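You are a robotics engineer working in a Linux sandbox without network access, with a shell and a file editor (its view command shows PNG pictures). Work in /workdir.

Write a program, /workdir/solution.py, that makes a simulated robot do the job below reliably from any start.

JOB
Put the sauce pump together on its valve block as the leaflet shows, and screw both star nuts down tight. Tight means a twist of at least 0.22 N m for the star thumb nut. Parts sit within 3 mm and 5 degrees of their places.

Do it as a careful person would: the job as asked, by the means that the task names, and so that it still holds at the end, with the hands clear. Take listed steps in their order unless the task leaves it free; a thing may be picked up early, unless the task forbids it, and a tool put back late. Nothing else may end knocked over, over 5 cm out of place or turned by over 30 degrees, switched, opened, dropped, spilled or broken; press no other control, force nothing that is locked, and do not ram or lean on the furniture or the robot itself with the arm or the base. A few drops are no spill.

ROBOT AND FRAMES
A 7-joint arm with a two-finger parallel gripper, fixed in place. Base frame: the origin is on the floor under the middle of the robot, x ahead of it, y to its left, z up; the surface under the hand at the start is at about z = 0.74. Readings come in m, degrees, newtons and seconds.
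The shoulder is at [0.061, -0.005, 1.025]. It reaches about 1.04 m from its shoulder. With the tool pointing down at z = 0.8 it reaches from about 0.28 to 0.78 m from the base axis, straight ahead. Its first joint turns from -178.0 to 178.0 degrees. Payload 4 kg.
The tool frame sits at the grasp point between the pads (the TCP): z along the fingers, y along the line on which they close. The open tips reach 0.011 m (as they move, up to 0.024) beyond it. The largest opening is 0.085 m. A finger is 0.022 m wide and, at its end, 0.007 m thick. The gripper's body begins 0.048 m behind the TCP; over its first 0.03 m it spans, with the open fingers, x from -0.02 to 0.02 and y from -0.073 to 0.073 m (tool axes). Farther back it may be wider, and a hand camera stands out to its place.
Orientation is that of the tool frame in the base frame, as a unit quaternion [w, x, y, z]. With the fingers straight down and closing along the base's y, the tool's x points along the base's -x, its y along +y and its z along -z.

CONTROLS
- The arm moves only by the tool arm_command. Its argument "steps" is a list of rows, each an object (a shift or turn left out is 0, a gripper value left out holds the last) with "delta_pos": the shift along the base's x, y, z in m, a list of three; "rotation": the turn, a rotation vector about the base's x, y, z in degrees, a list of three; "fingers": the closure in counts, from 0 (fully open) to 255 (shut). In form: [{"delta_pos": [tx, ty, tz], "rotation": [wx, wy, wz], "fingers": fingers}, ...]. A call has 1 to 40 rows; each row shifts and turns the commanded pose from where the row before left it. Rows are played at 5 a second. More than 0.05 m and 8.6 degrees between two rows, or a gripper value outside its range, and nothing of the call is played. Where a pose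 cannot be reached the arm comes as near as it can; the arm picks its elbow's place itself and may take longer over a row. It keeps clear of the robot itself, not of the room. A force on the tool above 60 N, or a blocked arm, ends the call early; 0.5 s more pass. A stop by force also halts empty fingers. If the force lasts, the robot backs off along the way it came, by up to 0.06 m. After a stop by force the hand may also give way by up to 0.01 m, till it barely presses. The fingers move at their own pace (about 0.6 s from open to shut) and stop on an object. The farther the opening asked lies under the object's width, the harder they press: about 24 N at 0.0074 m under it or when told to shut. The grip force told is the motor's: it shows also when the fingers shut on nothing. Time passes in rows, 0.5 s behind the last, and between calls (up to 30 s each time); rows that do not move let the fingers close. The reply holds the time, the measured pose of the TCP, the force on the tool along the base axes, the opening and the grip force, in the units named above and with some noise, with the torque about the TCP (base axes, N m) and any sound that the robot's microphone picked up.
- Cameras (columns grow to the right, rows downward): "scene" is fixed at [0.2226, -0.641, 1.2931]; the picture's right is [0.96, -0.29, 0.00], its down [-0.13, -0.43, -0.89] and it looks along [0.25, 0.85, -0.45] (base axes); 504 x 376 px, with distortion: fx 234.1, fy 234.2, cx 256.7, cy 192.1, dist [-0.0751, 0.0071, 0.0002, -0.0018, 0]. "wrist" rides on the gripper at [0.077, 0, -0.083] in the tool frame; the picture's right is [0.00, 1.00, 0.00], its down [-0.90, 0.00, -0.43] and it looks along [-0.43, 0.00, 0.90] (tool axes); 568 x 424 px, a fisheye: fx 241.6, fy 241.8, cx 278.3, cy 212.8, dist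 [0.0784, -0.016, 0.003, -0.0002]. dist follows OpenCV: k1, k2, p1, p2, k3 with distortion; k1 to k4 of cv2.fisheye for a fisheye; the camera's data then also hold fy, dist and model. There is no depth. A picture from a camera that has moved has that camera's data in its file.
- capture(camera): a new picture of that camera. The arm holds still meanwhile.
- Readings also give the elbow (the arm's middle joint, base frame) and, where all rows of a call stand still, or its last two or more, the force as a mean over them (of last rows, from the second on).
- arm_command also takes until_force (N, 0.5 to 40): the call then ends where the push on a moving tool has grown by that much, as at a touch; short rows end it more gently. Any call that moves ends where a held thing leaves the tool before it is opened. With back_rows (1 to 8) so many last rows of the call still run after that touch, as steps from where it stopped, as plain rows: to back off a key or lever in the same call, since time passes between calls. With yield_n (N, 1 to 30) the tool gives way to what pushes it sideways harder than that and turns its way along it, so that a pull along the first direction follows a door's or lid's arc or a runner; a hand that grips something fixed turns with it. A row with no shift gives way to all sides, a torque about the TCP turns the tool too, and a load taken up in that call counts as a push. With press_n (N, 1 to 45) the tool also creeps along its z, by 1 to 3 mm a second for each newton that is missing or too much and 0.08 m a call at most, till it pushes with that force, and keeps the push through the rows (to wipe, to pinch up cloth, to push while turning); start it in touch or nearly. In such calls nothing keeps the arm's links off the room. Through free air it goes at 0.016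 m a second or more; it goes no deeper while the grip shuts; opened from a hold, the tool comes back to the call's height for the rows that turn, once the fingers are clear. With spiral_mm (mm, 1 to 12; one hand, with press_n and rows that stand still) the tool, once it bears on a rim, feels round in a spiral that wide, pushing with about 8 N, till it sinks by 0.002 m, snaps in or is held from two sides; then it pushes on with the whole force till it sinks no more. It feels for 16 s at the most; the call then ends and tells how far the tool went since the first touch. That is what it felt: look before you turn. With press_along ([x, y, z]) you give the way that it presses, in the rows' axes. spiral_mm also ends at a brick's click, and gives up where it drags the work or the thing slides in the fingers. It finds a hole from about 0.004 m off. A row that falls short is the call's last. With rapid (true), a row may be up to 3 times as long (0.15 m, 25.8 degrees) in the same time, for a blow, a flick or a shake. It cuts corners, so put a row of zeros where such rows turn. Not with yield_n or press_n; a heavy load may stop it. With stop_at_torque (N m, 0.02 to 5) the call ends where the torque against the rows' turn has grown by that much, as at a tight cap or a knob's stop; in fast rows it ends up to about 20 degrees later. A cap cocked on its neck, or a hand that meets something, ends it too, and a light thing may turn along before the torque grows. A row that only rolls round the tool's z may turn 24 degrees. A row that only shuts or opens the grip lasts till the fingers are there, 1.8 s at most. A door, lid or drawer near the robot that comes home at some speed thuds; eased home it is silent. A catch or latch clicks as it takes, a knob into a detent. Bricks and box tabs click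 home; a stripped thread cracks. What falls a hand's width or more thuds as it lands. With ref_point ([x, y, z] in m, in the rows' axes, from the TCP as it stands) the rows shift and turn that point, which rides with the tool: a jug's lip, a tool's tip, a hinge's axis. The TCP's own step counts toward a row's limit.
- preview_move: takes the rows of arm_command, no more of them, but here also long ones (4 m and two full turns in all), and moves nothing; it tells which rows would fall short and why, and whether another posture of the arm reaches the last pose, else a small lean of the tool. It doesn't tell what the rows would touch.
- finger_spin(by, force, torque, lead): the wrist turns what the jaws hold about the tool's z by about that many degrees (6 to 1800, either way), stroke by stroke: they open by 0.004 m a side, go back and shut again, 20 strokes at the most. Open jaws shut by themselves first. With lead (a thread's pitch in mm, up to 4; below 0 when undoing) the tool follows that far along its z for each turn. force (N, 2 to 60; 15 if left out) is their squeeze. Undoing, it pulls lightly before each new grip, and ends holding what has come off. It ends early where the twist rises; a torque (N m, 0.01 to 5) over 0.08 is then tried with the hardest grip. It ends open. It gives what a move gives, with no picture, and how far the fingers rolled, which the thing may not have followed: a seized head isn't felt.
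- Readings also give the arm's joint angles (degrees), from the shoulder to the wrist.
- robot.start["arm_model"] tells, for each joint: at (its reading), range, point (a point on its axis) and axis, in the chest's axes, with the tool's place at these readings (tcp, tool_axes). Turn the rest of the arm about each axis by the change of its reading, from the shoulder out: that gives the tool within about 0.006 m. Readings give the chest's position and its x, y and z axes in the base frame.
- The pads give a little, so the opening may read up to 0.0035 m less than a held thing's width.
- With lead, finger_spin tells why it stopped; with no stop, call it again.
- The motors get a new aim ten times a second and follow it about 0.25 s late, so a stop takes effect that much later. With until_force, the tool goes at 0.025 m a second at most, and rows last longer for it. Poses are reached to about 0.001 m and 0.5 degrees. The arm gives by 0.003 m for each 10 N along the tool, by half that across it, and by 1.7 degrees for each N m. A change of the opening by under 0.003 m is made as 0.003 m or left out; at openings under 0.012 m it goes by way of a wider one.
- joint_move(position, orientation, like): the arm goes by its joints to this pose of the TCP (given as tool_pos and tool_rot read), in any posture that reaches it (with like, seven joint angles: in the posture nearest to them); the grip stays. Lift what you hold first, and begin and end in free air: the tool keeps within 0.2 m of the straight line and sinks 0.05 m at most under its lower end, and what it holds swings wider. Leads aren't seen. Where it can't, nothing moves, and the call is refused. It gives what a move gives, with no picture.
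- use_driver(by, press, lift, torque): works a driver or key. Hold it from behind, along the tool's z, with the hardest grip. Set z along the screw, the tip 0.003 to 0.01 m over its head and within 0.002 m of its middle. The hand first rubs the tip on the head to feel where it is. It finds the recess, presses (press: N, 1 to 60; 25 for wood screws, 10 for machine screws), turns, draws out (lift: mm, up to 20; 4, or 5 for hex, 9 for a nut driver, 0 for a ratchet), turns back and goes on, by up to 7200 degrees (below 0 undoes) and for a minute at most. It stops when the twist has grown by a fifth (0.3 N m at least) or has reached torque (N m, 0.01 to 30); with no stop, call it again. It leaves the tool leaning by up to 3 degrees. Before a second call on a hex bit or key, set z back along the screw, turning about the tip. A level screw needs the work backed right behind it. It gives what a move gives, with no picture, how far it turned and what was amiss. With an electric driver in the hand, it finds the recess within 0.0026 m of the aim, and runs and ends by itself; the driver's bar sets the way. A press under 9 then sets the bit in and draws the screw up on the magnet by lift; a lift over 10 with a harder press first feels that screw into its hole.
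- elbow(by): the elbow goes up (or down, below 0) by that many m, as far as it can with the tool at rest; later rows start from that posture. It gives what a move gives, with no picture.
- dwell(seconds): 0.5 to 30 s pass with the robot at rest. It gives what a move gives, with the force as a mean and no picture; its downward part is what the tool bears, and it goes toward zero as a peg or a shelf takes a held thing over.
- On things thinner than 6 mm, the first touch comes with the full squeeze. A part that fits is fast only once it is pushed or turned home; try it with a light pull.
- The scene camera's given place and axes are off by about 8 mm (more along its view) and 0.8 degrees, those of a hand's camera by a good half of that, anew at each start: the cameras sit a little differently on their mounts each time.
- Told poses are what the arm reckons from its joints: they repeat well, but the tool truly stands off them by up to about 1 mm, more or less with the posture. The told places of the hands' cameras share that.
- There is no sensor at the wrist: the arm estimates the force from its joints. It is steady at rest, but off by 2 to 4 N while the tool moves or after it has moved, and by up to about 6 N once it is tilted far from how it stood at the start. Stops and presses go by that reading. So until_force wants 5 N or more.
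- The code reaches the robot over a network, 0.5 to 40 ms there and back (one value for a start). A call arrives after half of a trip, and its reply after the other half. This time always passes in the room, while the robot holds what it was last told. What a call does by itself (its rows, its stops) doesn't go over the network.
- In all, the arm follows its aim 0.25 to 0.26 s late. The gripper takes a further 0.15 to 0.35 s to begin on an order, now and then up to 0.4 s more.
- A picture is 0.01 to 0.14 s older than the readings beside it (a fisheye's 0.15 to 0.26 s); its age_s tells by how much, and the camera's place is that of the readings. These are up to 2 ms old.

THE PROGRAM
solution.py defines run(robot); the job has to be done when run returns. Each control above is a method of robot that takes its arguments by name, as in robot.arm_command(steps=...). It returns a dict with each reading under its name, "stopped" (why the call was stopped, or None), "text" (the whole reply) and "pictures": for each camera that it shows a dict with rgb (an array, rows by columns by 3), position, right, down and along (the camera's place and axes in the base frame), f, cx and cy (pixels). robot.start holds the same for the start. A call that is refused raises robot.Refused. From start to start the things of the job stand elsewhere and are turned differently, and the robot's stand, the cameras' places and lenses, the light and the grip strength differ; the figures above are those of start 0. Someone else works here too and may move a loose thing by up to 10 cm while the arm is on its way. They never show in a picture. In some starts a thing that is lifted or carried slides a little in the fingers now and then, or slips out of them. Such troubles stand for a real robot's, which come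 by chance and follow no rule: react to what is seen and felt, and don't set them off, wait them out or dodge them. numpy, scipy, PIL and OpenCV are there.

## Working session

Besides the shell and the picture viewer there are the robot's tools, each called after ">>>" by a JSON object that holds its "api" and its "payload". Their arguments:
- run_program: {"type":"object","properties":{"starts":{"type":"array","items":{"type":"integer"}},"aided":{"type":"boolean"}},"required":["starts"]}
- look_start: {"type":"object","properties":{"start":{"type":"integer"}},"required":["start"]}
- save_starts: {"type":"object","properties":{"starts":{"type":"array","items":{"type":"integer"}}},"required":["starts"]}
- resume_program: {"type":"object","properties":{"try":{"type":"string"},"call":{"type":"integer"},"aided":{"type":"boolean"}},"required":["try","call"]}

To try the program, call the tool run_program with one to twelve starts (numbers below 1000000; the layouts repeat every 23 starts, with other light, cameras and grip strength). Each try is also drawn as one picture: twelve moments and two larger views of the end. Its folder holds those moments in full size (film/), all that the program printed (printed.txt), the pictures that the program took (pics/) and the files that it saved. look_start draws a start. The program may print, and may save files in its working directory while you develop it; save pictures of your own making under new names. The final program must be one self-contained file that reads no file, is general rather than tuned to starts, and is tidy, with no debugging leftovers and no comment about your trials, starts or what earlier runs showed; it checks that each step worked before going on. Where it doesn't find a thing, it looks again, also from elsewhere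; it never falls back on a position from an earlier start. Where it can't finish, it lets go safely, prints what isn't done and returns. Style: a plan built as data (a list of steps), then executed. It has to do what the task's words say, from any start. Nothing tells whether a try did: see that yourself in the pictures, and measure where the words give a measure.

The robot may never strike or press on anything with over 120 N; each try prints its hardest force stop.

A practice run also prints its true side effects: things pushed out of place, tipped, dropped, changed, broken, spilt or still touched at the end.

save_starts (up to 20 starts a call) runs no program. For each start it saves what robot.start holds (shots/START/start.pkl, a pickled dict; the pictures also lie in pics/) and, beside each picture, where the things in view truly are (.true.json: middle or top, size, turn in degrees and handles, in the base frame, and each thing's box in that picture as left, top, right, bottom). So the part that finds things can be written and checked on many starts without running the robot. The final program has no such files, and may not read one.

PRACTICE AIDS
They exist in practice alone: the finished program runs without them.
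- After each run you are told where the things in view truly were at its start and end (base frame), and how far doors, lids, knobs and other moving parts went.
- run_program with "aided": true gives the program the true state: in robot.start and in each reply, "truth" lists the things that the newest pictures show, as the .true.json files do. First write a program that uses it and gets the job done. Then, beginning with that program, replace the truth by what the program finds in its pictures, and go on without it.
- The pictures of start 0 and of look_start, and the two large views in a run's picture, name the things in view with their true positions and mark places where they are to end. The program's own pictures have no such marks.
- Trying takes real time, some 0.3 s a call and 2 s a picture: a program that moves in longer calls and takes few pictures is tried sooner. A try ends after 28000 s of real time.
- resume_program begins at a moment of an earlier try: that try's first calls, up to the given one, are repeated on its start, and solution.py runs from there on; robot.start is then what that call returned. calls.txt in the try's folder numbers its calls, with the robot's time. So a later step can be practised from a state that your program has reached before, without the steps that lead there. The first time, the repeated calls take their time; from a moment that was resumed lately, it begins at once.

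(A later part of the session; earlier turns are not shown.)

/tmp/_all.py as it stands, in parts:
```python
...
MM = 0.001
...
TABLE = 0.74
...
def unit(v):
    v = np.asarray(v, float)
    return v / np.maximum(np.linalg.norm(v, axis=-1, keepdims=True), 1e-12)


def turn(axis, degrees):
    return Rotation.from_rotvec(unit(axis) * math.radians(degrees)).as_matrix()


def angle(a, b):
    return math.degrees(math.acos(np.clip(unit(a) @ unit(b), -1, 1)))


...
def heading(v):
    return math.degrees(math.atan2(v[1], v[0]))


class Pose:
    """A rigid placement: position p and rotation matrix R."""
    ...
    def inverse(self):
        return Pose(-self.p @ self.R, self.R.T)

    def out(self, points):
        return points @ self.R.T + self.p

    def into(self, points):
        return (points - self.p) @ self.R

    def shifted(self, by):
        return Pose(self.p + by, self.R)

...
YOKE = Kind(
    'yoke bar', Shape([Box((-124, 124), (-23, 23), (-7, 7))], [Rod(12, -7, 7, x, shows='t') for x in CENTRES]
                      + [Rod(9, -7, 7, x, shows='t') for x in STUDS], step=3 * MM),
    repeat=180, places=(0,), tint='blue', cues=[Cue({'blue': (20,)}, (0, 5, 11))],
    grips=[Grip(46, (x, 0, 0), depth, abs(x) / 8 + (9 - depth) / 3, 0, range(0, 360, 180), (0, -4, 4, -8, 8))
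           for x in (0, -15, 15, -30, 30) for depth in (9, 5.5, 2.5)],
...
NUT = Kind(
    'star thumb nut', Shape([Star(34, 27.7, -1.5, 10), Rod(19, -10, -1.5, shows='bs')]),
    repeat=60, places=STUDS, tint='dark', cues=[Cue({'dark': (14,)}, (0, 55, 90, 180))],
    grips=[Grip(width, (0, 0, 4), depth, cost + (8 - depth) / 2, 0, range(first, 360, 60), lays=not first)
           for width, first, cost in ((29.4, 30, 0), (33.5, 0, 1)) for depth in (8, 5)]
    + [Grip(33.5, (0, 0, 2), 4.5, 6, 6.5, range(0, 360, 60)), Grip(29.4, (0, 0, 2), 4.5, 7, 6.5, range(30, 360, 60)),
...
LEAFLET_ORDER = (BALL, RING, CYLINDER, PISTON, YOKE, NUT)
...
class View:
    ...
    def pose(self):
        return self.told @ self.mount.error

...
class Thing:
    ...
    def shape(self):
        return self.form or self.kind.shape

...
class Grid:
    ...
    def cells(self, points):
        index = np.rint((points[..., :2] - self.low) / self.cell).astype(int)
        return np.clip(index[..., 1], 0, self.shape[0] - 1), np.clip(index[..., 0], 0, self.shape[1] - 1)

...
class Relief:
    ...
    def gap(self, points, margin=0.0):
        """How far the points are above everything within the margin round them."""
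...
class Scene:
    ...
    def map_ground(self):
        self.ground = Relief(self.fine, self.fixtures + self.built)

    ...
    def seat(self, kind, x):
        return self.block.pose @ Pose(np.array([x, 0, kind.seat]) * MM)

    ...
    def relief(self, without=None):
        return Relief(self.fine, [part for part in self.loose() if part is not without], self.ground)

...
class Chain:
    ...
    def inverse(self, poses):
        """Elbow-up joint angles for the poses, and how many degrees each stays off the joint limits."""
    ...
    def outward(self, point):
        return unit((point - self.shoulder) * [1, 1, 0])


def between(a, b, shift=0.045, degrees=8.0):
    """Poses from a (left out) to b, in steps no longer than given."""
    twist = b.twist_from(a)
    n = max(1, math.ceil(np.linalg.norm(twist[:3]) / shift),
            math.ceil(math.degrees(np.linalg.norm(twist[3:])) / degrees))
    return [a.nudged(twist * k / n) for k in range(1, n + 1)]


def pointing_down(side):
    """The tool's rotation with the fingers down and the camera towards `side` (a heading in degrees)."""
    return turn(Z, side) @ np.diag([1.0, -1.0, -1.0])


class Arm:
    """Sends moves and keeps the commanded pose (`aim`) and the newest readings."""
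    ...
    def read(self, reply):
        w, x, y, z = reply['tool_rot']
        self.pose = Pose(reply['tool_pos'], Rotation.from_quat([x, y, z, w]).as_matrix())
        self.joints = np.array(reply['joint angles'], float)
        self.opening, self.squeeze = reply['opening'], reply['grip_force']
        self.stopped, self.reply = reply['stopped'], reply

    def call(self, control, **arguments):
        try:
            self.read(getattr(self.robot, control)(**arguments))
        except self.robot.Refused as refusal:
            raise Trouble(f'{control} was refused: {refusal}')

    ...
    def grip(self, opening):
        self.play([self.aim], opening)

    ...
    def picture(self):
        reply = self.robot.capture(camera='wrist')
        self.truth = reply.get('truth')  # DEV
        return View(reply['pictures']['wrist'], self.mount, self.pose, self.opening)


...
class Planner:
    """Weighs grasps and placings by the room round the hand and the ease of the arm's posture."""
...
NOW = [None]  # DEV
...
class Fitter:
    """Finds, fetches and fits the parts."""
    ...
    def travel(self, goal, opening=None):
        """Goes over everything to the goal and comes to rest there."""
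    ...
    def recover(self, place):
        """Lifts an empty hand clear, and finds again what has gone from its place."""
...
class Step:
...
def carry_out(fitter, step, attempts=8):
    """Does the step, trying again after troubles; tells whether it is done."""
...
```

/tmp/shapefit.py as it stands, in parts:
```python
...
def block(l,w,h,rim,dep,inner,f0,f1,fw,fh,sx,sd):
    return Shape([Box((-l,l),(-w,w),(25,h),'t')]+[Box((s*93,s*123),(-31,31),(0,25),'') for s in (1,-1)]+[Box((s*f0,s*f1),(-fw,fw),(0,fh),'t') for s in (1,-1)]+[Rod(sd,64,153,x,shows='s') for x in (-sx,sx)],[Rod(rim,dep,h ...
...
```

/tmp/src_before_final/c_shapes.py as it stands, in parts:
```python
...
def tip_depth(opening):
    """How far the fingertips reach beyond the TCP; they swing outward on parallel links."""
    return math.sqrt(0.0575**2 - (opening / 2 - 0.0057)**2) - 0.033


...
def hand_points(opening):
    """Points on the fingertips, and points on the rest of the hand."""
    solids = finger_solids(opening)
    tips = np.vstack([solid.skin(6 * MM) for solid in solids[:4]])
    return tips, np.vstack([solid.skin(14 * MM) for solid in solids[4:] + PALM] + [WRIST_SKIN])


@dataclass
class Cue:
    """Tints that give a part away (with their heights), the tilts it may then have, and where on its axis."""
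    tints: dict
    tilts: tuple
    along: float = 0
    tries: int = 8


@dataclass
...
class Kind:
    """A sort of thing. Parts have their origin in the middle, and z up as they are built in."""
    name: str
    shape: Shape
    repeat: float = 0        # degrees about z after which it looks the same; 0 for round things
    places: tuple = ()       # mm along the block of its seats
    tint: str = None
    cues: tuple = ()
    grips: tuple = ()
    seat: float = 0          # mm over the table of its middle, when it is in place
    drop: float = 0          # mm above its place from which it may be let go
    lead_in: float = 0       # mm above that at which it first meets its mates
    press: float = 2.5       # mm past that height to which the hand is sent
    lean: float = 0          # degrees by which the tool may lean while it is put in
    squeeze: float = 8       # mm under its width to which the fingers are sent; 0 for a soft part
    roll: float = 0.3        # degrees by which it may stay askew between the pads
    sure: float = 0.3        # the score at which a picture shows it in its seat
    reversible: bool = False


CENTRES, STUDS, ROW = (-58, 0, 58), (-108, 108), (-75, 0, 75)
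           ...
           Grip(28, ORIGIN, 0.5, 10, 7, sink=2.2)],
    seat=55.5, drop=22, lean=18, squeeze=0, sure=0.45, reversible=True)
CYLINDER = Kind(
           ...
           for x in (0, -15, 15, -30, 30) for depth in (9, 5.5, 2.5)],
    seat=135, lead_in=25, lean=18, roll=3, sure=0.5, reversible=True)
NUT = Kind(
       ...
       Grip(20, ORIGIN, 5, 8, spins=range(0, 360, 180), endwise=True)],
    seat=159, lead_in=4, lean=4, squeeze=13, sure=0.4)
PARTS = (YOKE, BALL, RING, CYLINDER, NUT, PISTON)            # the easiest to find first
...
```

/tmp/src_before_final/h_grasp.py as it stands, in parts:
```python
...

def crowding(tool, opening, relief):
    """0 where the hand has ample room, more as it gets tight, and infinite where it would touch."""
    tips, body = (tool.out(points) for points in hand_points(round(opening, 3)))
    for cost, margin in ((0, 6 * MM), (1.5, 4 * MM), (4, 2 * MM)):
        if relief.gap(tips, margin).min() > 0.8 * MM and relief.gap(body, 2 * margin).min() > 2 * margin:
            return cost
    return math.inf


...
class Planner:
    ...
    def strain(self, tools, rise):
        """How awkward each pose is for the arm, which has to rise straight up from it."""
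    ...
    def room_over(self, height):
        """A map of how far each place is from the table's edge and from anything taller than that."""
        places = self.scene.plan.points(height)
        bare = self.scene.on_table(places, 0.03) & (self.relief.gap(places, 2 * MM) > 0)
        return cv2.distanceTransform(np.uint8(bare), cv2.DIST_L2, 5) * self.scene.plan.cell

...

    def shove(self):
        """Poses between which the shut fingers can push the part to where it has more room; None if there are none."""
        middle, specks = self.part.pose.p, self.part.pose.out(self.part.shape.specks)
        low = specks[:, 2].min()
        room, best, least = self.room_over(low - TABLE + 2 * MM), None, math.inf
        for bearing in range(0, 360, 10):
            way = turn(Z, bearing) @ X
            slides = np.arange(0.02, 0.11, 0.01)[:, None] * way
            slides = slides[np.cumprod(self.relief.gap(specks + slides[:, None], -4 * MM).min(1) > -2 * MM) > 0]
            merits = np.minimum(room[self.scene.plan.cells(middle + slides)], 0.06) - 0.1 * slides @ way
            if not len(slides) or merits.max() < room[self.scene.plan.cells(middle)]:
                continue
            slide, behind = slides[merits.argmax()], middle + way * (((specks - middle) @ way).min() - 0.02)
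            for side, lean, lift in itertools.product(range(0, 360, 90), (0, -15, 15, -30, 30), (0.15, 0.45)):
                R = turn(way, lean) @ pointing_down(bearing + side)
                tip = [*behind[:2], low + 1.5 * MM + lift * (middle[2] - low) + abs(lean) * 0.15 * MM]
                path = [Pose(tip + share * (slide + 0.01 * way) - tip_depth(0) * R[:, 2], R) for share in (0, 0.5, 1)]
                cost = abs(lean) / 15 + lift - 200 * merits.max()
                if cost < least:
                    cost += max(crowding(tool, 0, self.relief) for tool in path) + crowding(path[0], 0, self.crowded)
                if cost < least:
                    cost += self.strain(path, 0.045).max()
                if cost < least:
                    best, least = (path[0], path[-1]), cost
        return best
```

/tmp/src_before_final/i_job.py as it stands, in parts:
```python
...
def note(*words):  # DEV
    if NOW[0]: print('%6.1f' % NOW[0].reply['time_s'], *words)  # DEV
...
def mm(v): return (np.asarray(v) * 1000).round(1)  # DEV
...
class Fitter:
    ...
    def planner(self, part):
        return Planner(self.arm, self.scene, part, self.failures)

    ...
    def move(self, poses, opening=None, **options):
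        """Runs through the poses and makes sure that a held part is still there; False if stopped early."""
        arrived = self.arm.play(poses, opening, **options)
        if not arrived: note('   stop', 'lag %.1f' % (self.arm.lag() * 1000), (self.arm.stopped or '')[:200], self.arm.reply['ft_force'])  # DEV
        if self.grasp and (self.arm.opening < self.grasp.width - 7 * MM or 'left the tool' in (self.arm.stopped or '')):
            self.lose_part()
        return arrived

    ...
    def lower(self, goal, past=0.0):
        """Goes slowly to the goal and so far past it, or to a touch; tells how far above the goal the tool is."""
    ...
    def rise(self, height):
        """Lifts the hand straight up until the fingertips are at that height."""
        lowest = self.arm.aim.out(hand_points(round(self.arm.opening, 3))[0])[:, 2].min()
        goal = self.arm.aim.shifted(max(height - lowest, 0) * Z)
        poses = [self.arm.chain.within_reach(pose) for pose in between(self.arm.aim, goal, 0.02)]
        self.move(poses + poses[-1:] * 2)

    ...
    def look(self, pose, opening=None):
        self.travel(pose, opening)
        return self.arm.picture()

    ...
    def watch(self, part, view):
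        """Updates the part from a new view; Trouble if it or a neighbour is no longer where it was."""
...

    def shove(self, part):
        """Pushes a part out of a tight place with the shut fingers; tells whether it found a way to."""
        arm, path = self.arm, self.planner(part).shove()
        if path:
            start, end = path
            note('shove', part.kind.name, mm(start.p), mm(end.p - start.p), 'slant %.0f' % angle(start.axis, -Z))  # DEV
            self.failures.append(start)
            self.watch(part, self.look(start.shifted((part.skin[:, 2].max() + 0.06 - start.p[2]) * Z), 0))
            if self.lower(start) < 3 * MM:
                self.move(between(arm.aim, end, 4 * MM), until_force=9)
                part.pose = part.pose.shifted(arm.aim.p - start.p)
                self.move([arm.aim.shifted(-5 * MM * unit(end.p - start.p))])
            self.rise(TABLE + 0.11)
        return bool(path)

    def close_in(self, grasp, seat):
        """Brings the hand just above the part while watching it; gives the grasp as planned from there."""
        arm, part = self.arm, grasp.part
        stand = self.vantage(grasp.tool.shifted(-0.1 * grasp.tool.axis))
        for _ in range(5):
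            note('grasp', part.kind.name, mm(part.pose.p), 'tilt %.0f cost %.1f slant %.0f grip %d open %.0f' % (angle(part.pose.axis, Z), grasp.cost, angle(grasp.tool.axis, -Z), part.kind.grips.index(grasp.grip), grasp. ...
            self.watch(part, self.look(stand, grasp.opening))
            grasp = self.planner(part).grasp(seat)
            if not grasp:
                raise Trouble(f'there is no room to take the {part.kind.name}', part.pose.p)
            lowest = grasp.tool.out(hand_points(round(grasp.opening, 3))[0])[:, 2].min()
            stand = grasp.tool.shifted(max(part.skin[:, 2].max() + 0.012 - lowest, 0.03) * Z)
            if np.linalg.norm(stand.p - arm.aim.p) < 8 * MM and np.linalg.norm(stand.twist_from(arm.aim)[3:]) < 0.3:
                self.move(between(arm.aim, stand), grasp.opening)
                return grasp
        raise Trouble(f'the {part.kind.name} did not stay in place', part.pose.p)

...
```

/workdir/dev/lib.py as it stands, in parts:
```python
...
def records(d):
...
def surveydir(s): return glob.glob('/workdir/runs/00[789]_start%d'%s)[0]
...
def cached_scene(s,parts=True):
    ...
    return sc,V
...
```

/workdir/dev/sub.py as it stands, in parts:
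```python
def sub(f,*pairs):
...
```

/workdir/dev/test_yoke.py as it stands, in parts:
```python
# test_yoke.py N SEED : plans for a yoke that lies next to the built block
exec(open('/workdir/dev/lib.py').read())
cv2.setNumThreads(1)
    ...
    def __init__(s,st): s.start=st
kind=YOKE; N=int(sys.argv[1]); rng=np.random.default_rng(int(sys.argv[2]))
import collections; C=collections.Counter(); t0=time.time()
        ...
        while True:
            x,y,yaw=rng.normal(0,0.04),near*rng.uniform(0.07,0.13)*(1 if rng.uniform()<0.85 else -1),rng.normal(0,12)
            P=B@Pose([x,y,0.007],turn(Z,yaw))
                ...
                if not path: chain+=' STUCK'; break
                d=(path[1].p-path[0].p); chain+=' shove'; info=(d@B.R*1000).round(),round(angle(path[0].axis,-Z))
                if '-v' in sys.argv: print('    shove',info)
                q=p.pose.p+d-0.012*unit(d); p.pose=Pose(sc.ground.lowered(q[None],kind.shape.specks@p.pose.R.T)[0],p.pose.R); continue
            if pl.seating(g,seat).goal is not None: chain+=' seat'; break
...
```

```bash
cd /workdir && python3 - <<'EOF'
exec(open('/workdir/dev/sub.py').read())
s=open('/workdir/src/h_grasp.py').read()
i=s.index("    def shove(self):")
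s=s[:i]+'''    def touches(self, way):
        """Where the shut fingertips could start to move the part that way, and whether they then bear on its top."""
        middle, skin = self.part.pose.p, self.part.skin
        behind, low = middle + way * (((skin - middle) @ way).min() - 0.02), skin[:, 2].min()
        for lift in (0.15, 0.45):
            yield np.r_[behind[:2], low + 1.5 * MM + lift * (middle[2] - low)], False
        if self.part.kind.flat:
            top = skin[np.linalg.norm((skin - middle)[:, :2], axis=1) < 0.013, 2].max()
            yield np.r_[middle[:2], top + 2 * MM], True

    def shove(self):
        """The best way to push or draw the part to where it has more room, if there is one."""
        middle, specks = self.part.pose.p, self.part.pose.out(self.part.shape.specks)
        room, best, least = self.room_over(specks[:, 2].min() - TABLE + 2 * MM), None, math.inf
        for bearing in range(0, 360, 10):
            way = turn(Z, bearing) @ X
            slides = np.arange(0.02, 0.11, 0.01)[:, None] * way
            slides = slides[np.cumprod(self.relief.gap(specks + slides[:, None], -4 * MM).min(1) > -2 * MM) > 0]
            merits = np.minimum(room[self.scene.plan.cells(middle + slides)], 0.08) - 0.1 * slides @ way
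            if not len(slides) or merits.max() < room[self.scene.plan.cells(middle)]:
                continue
            leans = [(way, 0), *itertools.product((way, np.cross(Z, way)), (-15, 15, -30, 30))]
            for (tip, on_top), side, (axis, lean) in itertools.product(self.touches(way), range(0, 360, 90), leans):
                cost = abs(lean) / 15 - 200 * merits.max()
                if cost >= least:
                    continue
                R = turn(axis, lean) @ pointing_down(bearing + side)
                start = Pose(tip - np.r_[tip_depth(0) * R[:2, 2], (hand_points(0)[0] @ R[2]).min()], R)
                slide = slides[merits.argmax()] + (0 if on_top else 0.01) * way
                path = [start.shifted(share * slide) for share in (0, 0.5, 1)]
                cost += max(crowding(tool, 0, self.relief) for tool in path) + crowding(start, 0, self.crowded)
                if cost < least:
                    cost += self.strain(path, 0.045).max()
                if cost < least:
                    best, least = Shove(start, slide, on_top), cost
        return best

'''
s=s.replace('''def crowding(tool''','''@dataclass
class Shove:
    """Where the shut fingers start and how they slide: from behind a part, or bearing on its top."""
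    start: Pose
    slide: np.ndarray
    on_top: bool


def crowding(tool''',1)
open('/workdir/src/h_grasp.py','w').write(s)
s=open('/workdir/src/i_job.py').read()
i=s.index("    def shove(self, part):"); j=s.index("    def close_in(")
s=s[:i]+'''    def shove(self, part):
        """Moves a part out of a tight place with the shut fingers; tells whether it found a way to."""
        arm, shove = self.arm, self.planner(part).shove()
        if not shove:
            return False
        start = shove.start
        note('shove', part.kind.name, mm(start.p), mm(shove.slide), shove.on_top, 'slant %.0f' % angle(start.axis, -Z))  # DEV
        self.failures.append(start)
        self.watch(part, self.look(start.shifted((part.skin[:, 2].max() + 0.06 - start.p[2]) * Z), 0))
        if self.lower(start, 6 * MM if shove.on_top else 0) < 3 * MM:
            rows = between(arm.aim, arm.aim.shifted(shove.slide), 4 * MM)
            if shove.on_top:
                self.move([arm.aim] * 2 + rows, press_n=6, press_along=[0, 0, -1])
                arm.aim = arm.pose
            else:
                self.move(rows, until_force=9)
                self.move([arm.aim.shifted(-5 * MM * unit(shove.slide))])
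            part.pose = part.pose.shifted(arm.aim.p - start.p)
        self.rise(TABLE + 0.11)
        return True

'''+s[j:]
open('/workdir/src/i_job.py','w').write(s)
sub('/workdir/src/c_shapes.py',
("    reversible: bool = False\n","    reversible: bool = False\n    flat: bool = False       # whether fingertips on its top can draw it along\n"),
("sure=0.45, reversible=True)","sure=0.45, reversible=True, flat=True)"),
("sure=0.5, reversible=True)","sure=0.5, reversible=True, flat=True)"),
("squeeze=13, sure=0.4)","squeeze=13, sure=0.4, flat=True)"))
for f in ('dev/test_yoke.py','dev/test_rest.py'):
    s=open('/workdir/'+f).read().replace("(path[1].p-path[0].p)","path.slide").replace("round(angle(path[0].axis,-Z))","round(angle(path.start.axis,-Z)),path.on_top").replace("d-0.012*unit(d)","d-(0.003 if path.on_top else 0.012)*unit(d)").replace("rng.uniform(0.07,0.13)","rng.uniform(0.06,0.1)")
    open('/workdir/'+f,'w').write(s)
EOF
(timeout 500 python3 dev/test_yoke.py 30 0 -v > /tmp/a.txt 2>&1 & timeout 500 python3 dev/test_yoke.py 100 1 > /tmp/b.txt 2>&1; wait; grep -B1 -v "  seat$" /tmp/a.txt | grep -v "^--" | grep -v "  seat$"; cat /tmp/b.txt)
```

```text
    shove (array([ 15., -26.,   0.]), 15, True)
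31 x 38 y -82 yaw -7  shove seat
    shove (array([-14.,  38.,  -0.]), 15, True)
31 x 53 y 75 yaw 1  shove seat
    shove (array([15., 26., -0.]), 15, True)
42 x 80 y 81 yaw -5  shove seat
    shove (array([-52.,  30.,  -0.]), 30, True)
42 x 11 y 77 yaw -0  shove seat
    shove (array([ -8., -29.,  -0.]), 0, True)
37 x 23 y -91 yaw -0  shove seat
    shove (array([-17., -25.,  -0.]), 0, True)
37 x 46 y -91 yaw 1  shove seat
    shove (array([38., 32., -0.]), 15, True)
34 x -29 y 78 yaw -0  shove seat
    shove (array([19., 23., -0.]), 0, True)
34 x 11 y 87 yaw -0  shove seat
    shove (array([ -3., -20.,  -0.]), 0, True)
30 x 19 y -90 yaw -1  shove seat
    shove (array([-15., -26.,  -0.]), 15, True)
30 x 29 y -84 yaw -1  shove seat
19s {' seat': 20, ' shove seat': 10}
37 x 26 y 87 yaw -0  shove STUCK
37 x 13 y 90 yaw -1  shove STUCK
37 x 20 y 80 yaw 2  shove shove STUCK
81s {' seat': 55, ' shove seat': 41, ' shove STUCK': 2, ' shove shove seat': 1, ' shove shove STUCK': 1}
```

```bash
cd /workdir && cat > /tmp/t.py <<'EOF'
exec(open('/workdir/dev/test_yoke.py').read().split("kind=YOKE")[0])
kind=YOKE;s=37
sc,V=cached_scene(s); arm=Arm(R(records(surveydir(s))[0][2]))
for k in LEAFLET_ORDER[:LEAFLET_ORDER.index(kind)]:
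    for p,x in zip([p for p in sc.parts if p.kind is k],k.places): p.pose=sc.seat(k,x); p.seat=x
sc.map_ground(); p=[p for p in sc.parts if p.kind is kind][0]; B=sc.block.pose
near=-np.sign(B.R[:,1]@arm.chain.outward(B.p)); print(B.p,heading(B.R[:,0]),near)
p.pose=B@Pose([0.026,near*0.087,0.007]); 
for t in sc.things: print(t.kind.name,(B.into(t.pose.p)*1000).round()) if t.seat is None else 0
pl=Planner(arm,sc,p); sh=pl.shove(); print(sh.slide@B.R,sh.on_top)
H=sc.relief().heights; im=np.uint8(np.clip((H-TABLE)/0.05,0,1)**0.5*255); cv2.imwrite('/workdir/view/rel.png',im)
EOF
python3 /tmp/t.py
```

```text
[0.5134 0.329  0.7399] 135.00094644674024 1.0
valve block [0. 0. 0.]
seal drain board [301.  40.   0.]
piston drain board [-300.   40.    0.]
leaflet [  38. -303.    0.]
yoke bar [26. 87.  7.]
star thumb nut [ -3. 132.  10.]
star thumb nut [-122. -102.   10.]
[ 0.0299 -0.0026  0.    ] False
```

```bash
cd /workdir && (timeout 550 python3 dev/test_rest.py nut 0 100 3 > /tmp/a.txt 2>&1 & timeout 550 python3 dev/test_rest.py ring 0 100 3 > /tmp/b.txt 2>&1; wait; cat /tmp/a.txt /tmp/b.txt)
```

```text
23 [0.71  0.086 0.75 ] block [-34. -65.  10.] r 0.66  STUCK
29 [0.695 0.07  0.75 ] block [-51. -50.  10.] r 0.64  STUCK
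29 [0.695 0.201 0.75 ] block [ 80. -50.  10.] r 0.67  STUCK
star thumb nut 0.0 24s {' seat': 67, ' g0>0 seat': 16, ' g2>0 seat': 6, ' g4>0 seat': 3, ' STUCK': 3, ' g3>0 seat': 2, ' g1>0 seat': 2, ' neighbour seat': 1}
seal ring 0.0 29s {' seat': 94, ' neighbour seat': 5, ' shove seat': 1}
```

```bash
cd /workdir && cat > /tmp/t.py <<'EOF'
exec(open('/workdir/dev/test_yoke.py').read().split("kind=YOKE")[0])
kind=NUT
for s,xy in ((23,(-34,-65)),(29,(-51,-50)),(29,(80,-50))):
    sc,V=cached_scene(s); arm=Arm(R(records(surveydir(s))[0][2]))
    for k in LEAFLET_ORDER[:LEAFLET_ORDER.index(kind)]:
        for p,x in zip([p for p in sc.parts if p.kind is k],k.places): p.pose=sc.seat(k,x); p.seat=x
    sc.map_ground(); p=[p for p in sc.parts if p.kind is kind][0]; B=sc.block.pose
    p.pose=B@Pose([xy[0]*MM,xy[1]*MM,0.01]); pl=Planner(arm,sc,p); print(s,xy,'leaflet',(B.into(sc.fixtures[3].pose.p)*1000).round(), arm.chain.limits[5])
    for lean in (0,8,12,15,20,30):
      for side in (0,90,180,270):
        Rm=turn(B.R[:,0],lean)@pointing_down(heading(-B.R[:,1])+side); tip=p.pose.p+0.012*Z
        T=Pose(tip-np.r_[tip_depth(0)*Rm[:2,2],(hand_points(0)[0]@Rm[2]).min()],Rm)
        c=crowding(T,0,pl.relief); q,room=arm.chain.inverse([T,T.shifted(0.045*Z)])
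        if c<9: print('  ',lean,side,c,pl.strain([T],0.045),q[0].round(),room.round())
EOF
python3 /tmp/t.py
```

```text
23 (-34, -65) leaflet [ -79. -321.    0.] [-117.  117.]
   12 0 4 [inf] [ 7. 77.  0. 17. -1. 97. -7.] [ 7. -0.]
   15 0 0 [inf] [  7.  85.   0.   0.  -2. 110.  -7.] [-10. -10.]
   15 90 4 [inf] [  7.  85.   0.   0.  -2. 110.  83.] [-10. -10.]
   15 270 4 [inf] [  7.  85.   0.   0.  -2. 110. -97.] [-10. -10.]
   20 0 0 [inf] [  6.  86.   0.   0.  -2. 114.  -7.] [-10. -10.]
   20 90 0 [inf] [  6.  86.   0.   0.  -2. 114.  83.] [-10. -10.]
   20 180 4 [inf] [  6.  86.   0.   0.  -2. 114. 173.] [-10. -10.]
   20 270 0 [inf] [  6.  86.   0.   0.  -2. 114. -97.] [-10. -10.]
   30 0 0 [inf] [  6.  88.   0.   0.  -4. 122.  -7.] [-10. -10.]
   30 90 0 [inf] [  6.  88.   0.   0.  -4. 122.  83.] [-10. -10.]
   30 180 0 [inf] [  6.  88.   0.   0.  -4. 122. 173.] [-10. -10.]
   30 270 0 [inf] [  6.  88.   0.   0.  -4. 122. -97.] [-10. -10.]
29 (-51, -50) leaflet [  21. -269.    0.] [-117.  117.]
   20 0 1.5 [inf] [  5.  86.   0.   0.  -2. 114.  -6.] [-10. -10.]
   30 0 0 [inf] [  5.  88.   0.   0.  -3. 122.  -6.] [-10. -10.]
   30 90 0 [inf] [  5.  88.   0.   0.  -3. 122.  84.] [-10. -10.]
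   30 180 0 [inf] [  5.  88.   0.   0.  -3. 122. 174.] [-10. -10.]
   30 270 0 [inf] [  5.  88.   0.   0.  -3. 122. -96.] [-10. -10.]
29 (80, -50) leaflet [  21. -269.    0.] [-117.  117.]
   20 0 1.5 [inf] [ 15.  86.   0.   0.  -6. 113. -16.] [-10. -10.]
   30 0 4 [inf] [ 14.  88.   0.   0.  -8. 121. -16.] [-10. -10.]
   30 90 0 [inf] [ 14.  88.   0.   0.  -8. 121.  74.] [-10. -10.]
   30 180 0 [inf] [ 14.  88.   0.   0.  -8. 121. 164.] [-10. -10.]
   30 270 0 [inf] [  14.   88.    0.    0.   -8.  121. -106.] [-10. -10.]
```

```bash
cd /workdir && cat dev/build.sh dev/wrap.py && sh dev/build.sh
```

```text
#!/bin/bash
cd /workdir; cat src/*.py "$@" dev/wrap.py > solution.py; python3 -m pyflakes solution.py 2>/dev/null | head; python3 -c "import ast;ast.parse(open('solution.py').read())"


# ---- development wrapper (not part of the final program)
import pickle as _pickle, sys as _sys, time as _time, traceback as _tb
class _Recorder:
    def __init__(s, robot):
        s._r = robot; s.start = robot.start; s.Refused = robot.Refused; s._f = open('rec.pkl', 'wb'); s.n = 0; s.t0 = _time.time(); s.spent = {}
        s._save('start', {}, robot.start)
    def _save(s, name, kw, rep):
        rep = dict(rep)
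        if rep.get('pictures'):
            rep['pictures'] = {k: {**v, 'rgb': cv2.imencode('.png', v['rgb'])[1]} for k, v in rep['pictures'].items() if k == 'wrist'}
        _pickle.dump((name, kw, rep), s._f); s._f.flush()
    def __getattr__(s, name):
        def call(**kw):
            t = _time.time(); s.n += 1
            try: rep = getattr(s._r, name)(**kw)
            except s.Refused as e:
                s._save(name, kw, {'refused': str(e)}); raise
            s.spent[name] = s.spent.get(name, 0) + _time.time() - t
            s._save(name, kw, rep)
            if rep.get('time_s', 0) > 2000: raise RuntimeError('dev time cap')
            return rep
        return call
_run = run
def run(robot):
    global REC
    out = _sys.stdout; _sys.stdout = open('log.txt', 'w', buffering=1)
    np.set_printoptions(suppress=True, precision=4, linewidth=200)
    REC = _Recorder(robot)
    try: _run(REC)
    except Exception:
        print(_tb.format_exc()); print('CRASH', _tb.format_exc()[-300:], file=out)
    print('real %.0f cpu %.0f' % (_time.time() - REC.t0, _time.process_time()), {k: round(v) for k, v in REC.spent.items()}, 't0 %.0f' % REC.t0)
    _sys.stdout.close(); _sys.stdout = out
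```

>>> {"api": "run_program", "payload": {"starts": [100,104], "aided": true}}

```text
start 100: the program ran to its end; ended at 838 s after 341 calls; force stops 0; side effects: none; picture: runs/034_start100/film.png
truly, at the start (base frame, m): valve ball middle [0.429, 0.188, 0.751], turned -100.0 degrees; seal ring middle [0.493, 0.545, 0.76], turned 90.0 degrees; pump cylinder middle [0.562, 0.666, 0.775], turned 29.0 degrees; piston middle [0.377, 0.212, 0.784], turned 42.0 degrees; seal ring middle [0.493, 0.47, 0.76], turned 90.0 degrees; pump cylinder middle [0.747, 0.5, 0.775], turned -52.0 degrees; piston middle [0.485, -0.082, 0.792], turned -33.0 degrees; valve ball middle [0.691, 0.248, 0.751], turned 137.0 degrees; seal ring middle [0.493, 0.395, 0.76], turned 90.0 degrees; pump cylinder middle [0.341, 0.341, 0.775], turned -80.0 degrees; piston middle [0.68, -0.013, 0.784], turned 37.0 degrees; yoke bar middle [0.385, -0.233, 0.762], turned 163.0 degrees; star thumb nut middle [0.679, 0.133, 0.75], turned -157.0 degrees; star thumb nut middle [0.351, 0.028, 0.75], turned 179.0 degrees; piston drain board middle [0.46, -0.158, 0.75], turned -85.0 degrees
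truly, at the end (base frame, m): pump cylinder middle [0.545, 0.171, 0.833], turned -61.0 degrees; piston middle [0.544, 0.229, 0.843], turned 26.0 degrees; pump cylinder middle [0.544, 0.229, 0.833], turned 22.0 degrees; piston middle [0.545, 0.171, 0.842], turned -3.0 degrees; pump cylinder middle [0.544, 0.113, 0.833], turned -109.0 degrees; piston middle [0.544, 0.113, 0.842], turned 52.0 degrees; yoke bar middle [0.545, 0.17, 0.875], turned -90.0 degrees; star thumb nut middle [0.545, 0.062, 0.892], turned 118.0 degrees; star thumb nut middle [0.545, 0.278, 0.892], turned -141.0 degrees; seal drain board middle [0.505, 0.47, 0.749], turned -90.0 degrees; leaflet middle [0.835, 0.17, 0.873], turned -93.0 degrees

start 104: the program ran to its end; ended at 1145 s after 455 calls; force stops 0; side effects: none; picture: runs/034_start104/film.png
truly, at the start (base frame, m): valve ball middle [0.615, 0.412, 0.759], turned -33.0 degrees; seal ring middle [0.519, 0.49, 0.76], turned 74.0 degrees; pump cylinder middle [0.636, 0.075, 0.775], turned 67.0 degrees; piston middle [0.652, -0.035, 0.784], turned 148.0 degrees; valve ball middle [0.452, 0.471, 0.759], turned 12.0 degrees; seal ring middle [0.499, 0.418, 0.76], turned 74.0 degrees; pump cylinder middle [0.573, 0.586, 0.759], turned -20.0 degrees; piston middle [0.405, -0.247, 0.792], turned -173.0 degrees; valve ball middle [0.657, 0.163, 0.751], turned -115.0 degrees; seal ring middle [0.479, 0.346, 0.76], turned 74.0 degrees; pump cylinder middle [0.428, 0.21, 0.775], turned -119.0 degrees; piston middle [0.497, -0.036, 0.758], turned 172.0 degrees; yoke bar middle [0.401, 0.061, 0.747], turned 134.0 degrees; star thumb nut middle [0.574, -0.388, 0.755], turned 0.0 degrees; star thumb nut middle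 [0.332, -0.225, 0.75], turned -124.0 degrees; piston drain board middle [0.493, -0.227, 0.75], turned -93.0 degrees
truly, at the end (base frame, m): pump cylinder middle [0.545, 0.07, 0.833], turned 67.0 degrees; piston middle [0.545, 0.012, 0.842], turned 147.0 degrees; pump cylinder middle [0.545, 0.128, 0.833], turned 46.0 degrees; piston middle [0.545, 0.069, 0.842], turned -128.0 degrees; pump cylinder middle [0.545, 0.012, 0.833], turned -149.0 degrees; piston middle [0.546, 0.128, 0.842], turned 146.0 degrees; yoke bar middle [0.545, 0.07, 0.875], turned 90.0 degrees; star thumb nut middle [0.545, 0.178, 0.892], turned 8.0 degrees; star thumb nut middle [0.545, -0.038, 0.892], turned -162.0 degrees; seal drain board middle [0.51, 0.415, 0.749], turned -106.0 degrees; leaflet middle [0.834, -0.016, 0.873], turned -94.0 degrees
truly, parts that move: white mailer left inner wall turns from 90 (shut) to 0 (open) degrees: 0 at the start, 0 to 0 on the way, 0 at the end
```

```bash
cd /workdir; grep -n "yoke" runs/034_start100/log.txt | tail -8 | cut -c1-150; t=$(grep "seat yoke" runs/034_start100/log.txt | awk '{print $1}'); awk -v t=$t '$2>t-1 && $2<t+12' runs/034_start100/calls.txt | tr '\n' ';'
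cat > dev/t_ydrop.py <<'EOF'
OFF,YAW,ALONG=%s
def test(f):
    sc,arm=f.scene,f.arm
    sc.parts=[Thing(k,sc.seat(k,x),0.7,seat=x) for k in LEAFLET_ORDER[:4] for x in k.places]+[p for p in sc.parts if p.kind is NUT]; sc.map_ground()
    B=sc.block.pose; near=-np.sign(B.R[:,1]@arm.chain.outward(B.p))
    goal=Pose([*B.out(np.array([ALONG*MM,near*OFF*MM,0]))[:2],arm.aim.p[2]],turn(Z,YAW)@arm.aim.R)
    f.move(between(arm.aim,goal,0.02,4)); arm.grip(0.07); arm.call('dwell',seconds=2)
    f.rise(TABLE+0.25); arm.picture()
    for t in arm.truth:
        if t['name']=='yoke bar': print('LANDED',mm(B.into(np.array(t['centre']))*[1,near,1]),t.get('tilt'),t.get('turn_deg'))
    f.recover(None)
    print(carry_out(f,Step('yoke',Fitter.fit_part,(YOKE,0))))
EOF
cat > dev/ydrop.sh <<'EOF'
#!/bin/bash
# ydrop.sh OFF,YAW,ALONG
sed "s/%s/$1/" /workdir/dev/t_ydrop.py > /tmp/t_y.py; cd /workdir; python3 dev/mkres.py ${2:-runs/034_start100} /tmp/t_y.py
EOF
chmod +x dev/ydrop.sh; dev/ydrop.sh 76,0,0
```

```text
152: 331.5 grasp yoke bar [ 384.5 -232.8  762.4] tilt 9 cost 3.4 slant 9 grip 1 open 64
153: 337.5    watch yoke bar True 0.94 (0.90) 0.4 0.2 -0.2/0.4 -0.1 0.1 | TRUE 0.1 -0.4 -0.2 tilt 10 (10)
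154: 337.5 grasp yoke bar [ 384.9 -232.6  762.2] tilt 10 cost 3.1 slant 10 grip 1 open 64
155: 339.2    watch yoke bar True 0.96 (0.90) -0.1 -0.5 -0.0/0.3 0.2 -0.0 | TRUE 0.2 0.1 -0.2 tilt 10 (10)
159: 347.3 seat yoke bar cost 0.6 drop 0.0
256 347.3 s arm_command;257 347.3 s capture;258 352.6 s arm_command;259 352.6 s capture;260 353.8 s arm_command;261 355.0 s arm_command;262 356.1 s arm_command;263 358.2 s arm_command;
```

>>> {"api": "resume_program", "payload": {"try": "034_start100", "call": 259, "aided": true}}

```text
start 100: the program ran to its end; ended at 402 s after 33 calls; force stops 0; side effects: none; picture: runs/035_start100/film.png
truly, at the start (base frame, m): valve ball middle [0.429, 0.188, 0.751], turned -100.0 degrees; seal ring middle [0.493, 0.545, 0.76], turned 90.0 degrees; pump cylinder middle [0.562, 0.666, 0.775], turned 29.0 degrees; piston middle [0.377, 0.212, 0.784], turned 42.0 degrees; seal ring middle [0.493, 0.47, 0.76], turned 90.0 degrees; pump cylinder middle [0.747, 0.5, 0.775], turned -52.0 degrees; piston middle [0.485, -0.082, 0.792], turned -33.0 degrees; valve ball middle [0.691, 0.248, 0.751], turned 137.0 degrees; seal ring middle [0.493, 0.395, 0.76], turned 90.0 degrees; pump cylinder middle [0.341, 0.341, 0.775], turned -80.0 degrees; piston middle [0.68, -0.013, 0.784], turned 37.0 degrees; yoke bar middle [0.385, -0.233, 0.762], turned 163.0 degrees; star thumb nut middle [0.679, 0.133, 0.75], turned -157.0 degrees; star thumb nut middle [0.351, 0.028, 0.75], turned 179.0 degrees; piston drain board middle [0.46, -0.158, 0.75], turned -85.0 degrees
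truly, at the end (base frame, m): piston middle [0.544, 0.229, 0.842], turned 26.0 degrees; pump cylinder middle [0.544, 0.229, 0.833], turned 22.0 degrees; piston middle [0.545, 0.171, 0.842], turned -3.0 degrees; pump cylinder middle [0.544, 0.113, 0.833], turned -109.0 degrees; piston middle [0.544, 0.113, 0.842], turned 52.0 degrees; yoke bar middle [0.545, 0.17, 0.875], turned -90.0 degrees; star thumb nut middle [0.679, 0.133, 0.75], turned -157.0 degrees; star thumb nut middle [0.351, 0.028, 0.75], turned 179.0 degrees; leaflet middle [0.835, 0.17, 0.873], turned -93.0 degrees; seal drain board middle [0.505, 0.47, 0.749], turned -90.0 degrees; piston drain board middle [0.46, -0.158, 0.75], turned -85.0 degrees
LANDED [ -2.6 104.8   6.9] 0 None
 377.5    sighting 0.00 2934 -0.0 0.0 0.3/0.4 -0.9 0.1 | TRUE -104.8 -2.6 -128.1 tilt 0 (0)
 377.5 round [ 468.5  170.4 1006.7] bar 0.94 tilt 0 lacking 0
 377.5 grasp yoke bar [439.7 168.5 746.9] tilt 0 cost 6.3 slant 0 grip 4 open 64
 381.8    watch yoke bar True 0.96 (0.94) 0.1 -0.1 0.0/0.0 0.0 -0.0 | TRUE 0.2 -0.4 0.1 tilt 0 (0)
 381.8 grasp yoke bar [439.8 168.4 746.9] tilt 0 cost 5.9 slant 0 grip 4 open 64
 383.6    watch yoke bar True 0.97 (0.94) 0.3 -0.1 -0.1/-0.0 0.0 -0.0 | TRUE -0.1 -0.3 0.1 tilt 0 (0)
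 389.0    closed 46.1 31.9 off -0.1 -0.1 -0.2/-0.1 -0.1 -0.0 |
 389.0    taken 0.97 0.1 0.4 0.7/-0.3 -0.1 0.0 | TRUE -0.3 -0.3 -1.1 tilt 0 (0)
 390.8    hold 0.97 0.1 -0.0 -0.4/0.5 0.3 -0.1 | 0.97 0.2 -0.0 -0.4/0.4 0.4 -0.1 | A TRUE -0.1 -0.4 -0.9 tilt 0 (0)
 390.8 seat yoke bar cost 0.6 drop 0.0
 393.1    hold 0.94 0.1 0.0 -0.2/-0.5 0.1 0.1 | 0.94 0.3 0.0 -0.3/-0.7 0.0 0.1 | A TRUE -0.1 -0.5 -0.7 tilt 0 (0)
 393.1    block 0.0 -0.0 0.1/-0.0 0.0 -0.0 | 0.82 413
 398.7    left 0.3 0.1 -0.5/-0.0 -0.3 0.0 | [-0.9, 1.3, 2.4] [-0.08, -0.15, 0.18]
 401.5    sighting 0.88 942 -0.2 0.5 -0.5/-0.4 0.1 -0.0 | TRUE 0.2 -0.6 -0.1 tilt 0 (0)
True
```

```bash
cd /workdir && sed -i 's/^def test(f):/def note(*w):\n    if w[0].split()[0] in ("round","shove","grasp","aside","survey","stop"): print("%6.1f"%NOW[0].reply["time_s"],*w)\ndef test(f):/' dev/t_ydrop.py && sed -i 's/^OFF,YAW,ALONG=%s/OFF,YAW,ALONG=@@/' dev/t_ydrop.py && sed -i 's|s/%s/|s/@@/|' dev/ydrop.sh && dev/ydrop.sh 48,0,0
```

```text
(no output)
```

>>> {"api": "resume_program", "payload": {"try": "034_start100", "call": 259, "aided": true}}

```text
start 100: the program ran to its end; ended at 433 s after 52 calls; force stops 0; side effects: none; picture: runs/036_start100/film.png
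truly, at the start (base frame, m): valve ball middle [0.429, 0.188, 0.751], turned -100.0 degrees; seal ring middle [0.493, 0.545, 0.76], turned 90.0 degrees; pump cylinder middle [0.562, 0.666, 0.775], turned 29.0 degrees; piston middle [0.377, 0.212, 0.784], turned 42.0 degrees; seal ring middle [0.493, 0.47, 0.76], turned 90.0 degrees; pump cylinder middle [0.747, 0.5, 0.775], turned -52.0 degrees; piston middle [0.485, -0.082, 0.792], turned -33.0 degrees; valve ball middle [0.691, 0.248, 0.751], turned 137.0 degrees; seal ring middle [0.493, 0.395, 0.76], turned 90.0 degrees; pump cylinder middle [0.341, 0.341, 0.775], turned -80.0 degrees; piston middle [0.68, -0.013, 0.784], turned 37.0 degrees; yoke bar middle [0.385, -0.233, 0.762], turned 163.0 degrees; star thumb nut middle [0.679, 0.133, 0.75], turned -157.0 degrees; star thumb nut middle [0.351, 0.028, 0.75], turned 179.0 degrees; piston drain board middle [0.46, -0.158, 0.75], turned -85.0 degrees
truly, at the end (base frame, m): piston middle [0.544, 0.229, 0.842], turned 26.0 degrees; piston middle [0.545, 0.171, 0.842], turned -3.0 degrees; pump cylinder middle [0.544, 0.113, 0.833], turned -109.0 degrees; piston middle [0.544, 0.113, 0.842], turned 52.0 degrees; yoke bar middle [0.544, 0.17, 0.875], turned -90.0 degrees; star thumb nut middle [0.679, 0.133, 0.75], turned -157.0 degrees; star thumb nut middle [0.351, 0.028, 0.75], turned 179.0 degrees; leaflet middle [0.835, 0.17, 0.873], turned -93.0 degrees; seal drain board middle [0.505, 0.47, 0.749], turned -90.0 degrees; piston drain board middle [0.46, -0.158, 0.75], turned -85.0 degrees
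LANDED [  0.4 164.8   6.9] 0 None
 377.1 round [ 496.   170.2 1006.8] bar 0.93 tilt 0 lacking 0
 377.1 grasp yoke bar [379.8 171.2 747. ] tilt 0 cost 4.0 slant 0 grip 1 open 64
 381.1 grasp yoke bar [380.  171.2 747.1] tilt 0 cost 3.6 slant 8 grip 2 open 64
 392.3    stop lag 0.0 stopped in row 7: the held thing left the tool; the commanded pose is now the measured one [-1.5, 1.3, -0.5]
yoke: the yoke bar left the fingers
 409.7 round [468.3 145.7 933.3] nut 0.69 tilt 0 bar 0.95 tilt 0 lacking 0
 409.7 grasp yoke bar [447. 136. 747.] tilt 0 cost 6.8 slant 0 grip 1 open 56
 413.3 grasp yoke bar [447.1 135.9 747. ] tilt 0 cost 8.4 slant 0 grip 4 open 56
True
```

```bash
cd /workdir && dev/ydrop.sh 22,0,0
```

```text
(no output)
```

>>> {"api": "resume_program", "payload": {"try": "034_start100", "call": 259, "aided": true}}

```text
start 100: the program ran to its end; ended at 1075 s after 426 calls; force stops 0; side effects: pump yoke on the floor; picture: runs/037_start100/film.png
truly, at the start (base frame, m): valve ball middle [0.429, 0.188, 0.751], turned -100.0 degrees; seal ring middle [0.493, 0.545, 0.76], turned 90.0 degrees; pump cylinder middle [0.562, 0.666, 0.775], turned 29.0 degrees; piston middle [0.377, 0.212, 0.784], turned 42.0 degrees; seal ring middle [0.493, 0.47, 0.76], turned 90.0 degrees; pump cylinder middle [0.747, 0.5, 0.775], turned -52.0 degrees; piston middle [0.485, -0.082, 0.792], turned -33.0 degrees; valve ball middle [0.691, 0.248, 0.751], turned 137.0 degrees; seal ring middle [0.493, 0.395, 0.76], turned 90.0 degrees; pump cylinder middle [0.341, 0.341, 0.775], turned -80.0 degrees; piston middle [0.68, -0.013, 0.784], turned 37.0 degrees; yoke bar middle [0.385, -0.233, 0.762], turned 163.0 degrees; star thumb nut middle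 [0.679, 0.133, 0.75], turned -157.0 degrees; star thumb nut middle [0.351, 0.028, 0.75], turned 179.0 degrees; piston drain board middle [0.46, -0.158, 0.75], turned -85.0 degrees
truly, at the end (base frame, m): pump cylinder middle [0.545, 0.171, 0.833], turned -60.0 degrees; pump cylinder middle [0.545, 0.228, 0.833], turned 23.0 degrees; pump cylinder middle [0.544, 0.113, 0.833], turned -109.0 degrees; piston middle [0.544, 0.113, 0.843], turned 51.0 degrees; yoke bar middle [-0.432, 0.393, 0.007], turned 115.0 degrees; star thumb nut middle [0.679, 0.133, 0.75], turned -157.0 degrees; star thumb nut middle [0.351, 0.028, 0.75], turned 179.0 degrees; piston drain board middle [0.46, -0.158, 0.75], turned -85.0 degrees
LANDED [ 222.5  976.8 -733.1] 180 None
 377.5 round [ 522.5  170.5 1007.1] nut 0.75 tilt 0 lacking 1
 449.5 survey nut 0.71 nut 0.70
yoke: no yoke bar lay so that the hand could take it
 464.7 round [ 303.1 -289.  1038.2]  lacking 1
 534.5 survey nut 0.71 nut 0.71
yoke: no yoke bar lay so that the hand could take it
 551.7 round [ 249.3 -327.5 1038.5]  lacking 1
 623.0 survey nut 0.73 nut 0.70
yoke: no yoke bar lay so that the hand could take it
 640.2 round [ 351.  -242.3 1041.2]  lacking 1
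 714.8 survey nut 0.72 nut 0.68
yoke: no yoke bar lay so that the hand could take it
 730.0 round [ 303.9 -289.2 1043.2]  lacking 1
 800.8 survey nut 0.72 nut 0.71
yoke: no yoke bar lay so that the hand could take it
 818.0 round [ 249.1 -326.7 1042.1]  lacking 1
 890.2 survey nut 0.73 nut 0.70
yoke: no yoke bar lay so that the hand could take it
 907.5 round [ 350.5 -242.6 1045.3]  lacking 1
 915.3    stop lag 0.0  [-0.7, 0.0, -0.2]
 988.0 survey nut 0.71 nut 0.68
yoke: no yoke bar lay so that the hand could take it
1003.3 round [ 304.1 -291.1 1040.1]  lacking 1
1075.0 survey nut 0.72 nut 0.71
yoke: no yoke bar lay so that the hand could take it
False
```

```bash
cd /workdir && cat > dev/t_ydrag.py <<'EOF'
def note(*w):
    if w[0].split()[0] in ("round","shove","grasp","aside","survey","stop"): print("%6.1f"%NOW[0].reply["time_s"],*w)
def test(f):
    sc,arm=f.scene,f.arm
    sc.parts=[Thing(k,sc.seat(k,x),0.7,seat=x) for k in LEAFLET_ORDER[:4] for x in k.places]+[p for p in sc.parts if p.kind is NUT]; sc.map_ground()
    if TIGHTER:
        c=np.array([0.450,0.158,0.747]); R=turn(Y,-15)@pointing_down(180)
        top=Pose(c+0.011*Z-tip_depth(0)*R[:,2],R)
        f.travel(top.shifted(0.05*Z),0); f.lower(top,4*MM)
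        f.move([arm.aim]*2+between(arm.aim,arm.aim.shifted(0.018*X),3*MM),press_n=4,press_along=[0,0,-1]); arm.aim=arm.pose
        f.rise(TABLE+0.2)
    f.recover(None)
    print(carry_out(f,Step('yoke',Fitter.fit_part,(YOKE,0))))
TIGHTER=False
EOF
python3 dev/mkres.py runs/034_start100 dev/t_ydrag.py
```

```text
(no output)
```

>>> {"api": "resume_program", "payload": {"try": "031_start100", "call": 264, "aided": false}}

```text
start 100: the program ran to its end; ended at 438 s after 42 calls; force stops 0; side effects: none; picture: runs/038_start100/film.png
truly, at the start (base frame, m): valve ball middle [0.429, 0.188, 0.751], turned -100.0 degrees; seal ring middle [0.493, 0.545, 0.76], turned 90.0 degrees; pump cylinder middle [0.562, 0.666, 0.775], turned 29.0 degrees; piston middle [0.377, 0.212, 0.784], turned 42.0 degrees; seal ring middle [0.493, 0.47, 0.76], turned 90.0 degrees; pump cylinder middle [0.747, 0.5, 0.775], turned -52.0 degrees; piston middle [0.485, -0.082, 0.792], turned -33.0 degrees; valve ball middle [0.691, 0.248, 0.751], turned 137.0 degrees; seal ring middle [0.493, 0.395, 0.76], turned 90.0 degrees; pump cylinder middle [0.341, 0.341, 0.775], turned -80.0 degrees; piston middle [0.68, -0.013, 0.784], turned 37.0 degrees; yoke bar middle [0.385, -0.233, 0.762], turned 163.0 degrees; star thumb nut middle [0.679, 0.133, 0.75], turned -157.0 degrees; star thumb nut middle [0.351, 0.028, 0.75], turned 179.0 degrees; piston drain board middle [0.46, -0.158, 0.75], turned -85.0 degrees
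truly, at the end (base frame, m): pump cylinder middle [0.545, 0.17, 0.833], turned -61.0 degrees; piston middle [0.544, 0.228, 0.842], turned 26.0 degrees; pump cylinder middle [0.544, 0.228, 0.833], turned 21.0 degrees; piston middle [0.545, 0.171, 0.842], turned -3.0 degrees; pump cylinder middle [0.546, 0.112, 0.833], turned -106.0 degrees; piston middle [0.545, 0.112, 0.842], turned 52.0 degrees; yoke bar middle [0.545, 0.171, 0.875], turned -90.0 degrees; star thumb nut middle [0.679, 0.133, 0.75], turned -157.0 degrees; star thumb nut middle [0.351, 0.028, 0.75], turned 179.0 degrees; leaflet middle [0.835, 0.17, 0.873], turned -93.0 degrees; seal drain board middle [0.505, 0.47, 0.749], turned -90.0 degrees; piston drain board middle [0.46, -0.158, 0.75], turned -85.0 degrees
 378.4 round [543.8 171.5 923.2] nut 0.76 tilt 0 bar 0.93 tilt 0 lacking 0
 378.4 shove yoke bar [455.3 158.2 780.2] [-26.  15.   0.] True slant 0
 386.7    stop lag 1.2 stopped in row 11: the force on the tool changed by as much as was asked; the commanded pose now lies on the row's line, as far along as the tool got [-1.4, 0.6, 1.9]
yoke: no yoke bar lay so that the hand could take it
 414.9 round [434.5 173.1 744.8] nut 0.65 tilt 0 bar 0.96 tilt 0 lacking 0
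 414.9 grasp yoke bar [434.1 172.6 747. ] tilt 0 cost 2.5 slant 0 grip 1 open 64
 418.3 grasp yoke bar [433.9 172.6 746.9] tilt 0 cost 2.4 slant 0 grip 1 open 64
 432.6    stop lag 0.0  [0.4, 0.3, -1.9]
True
```

```bash
cd /workdir && sed -i 's/^TIGHTER=False/TIGHTER=True/' solution.py
```

```text
(no output)
```

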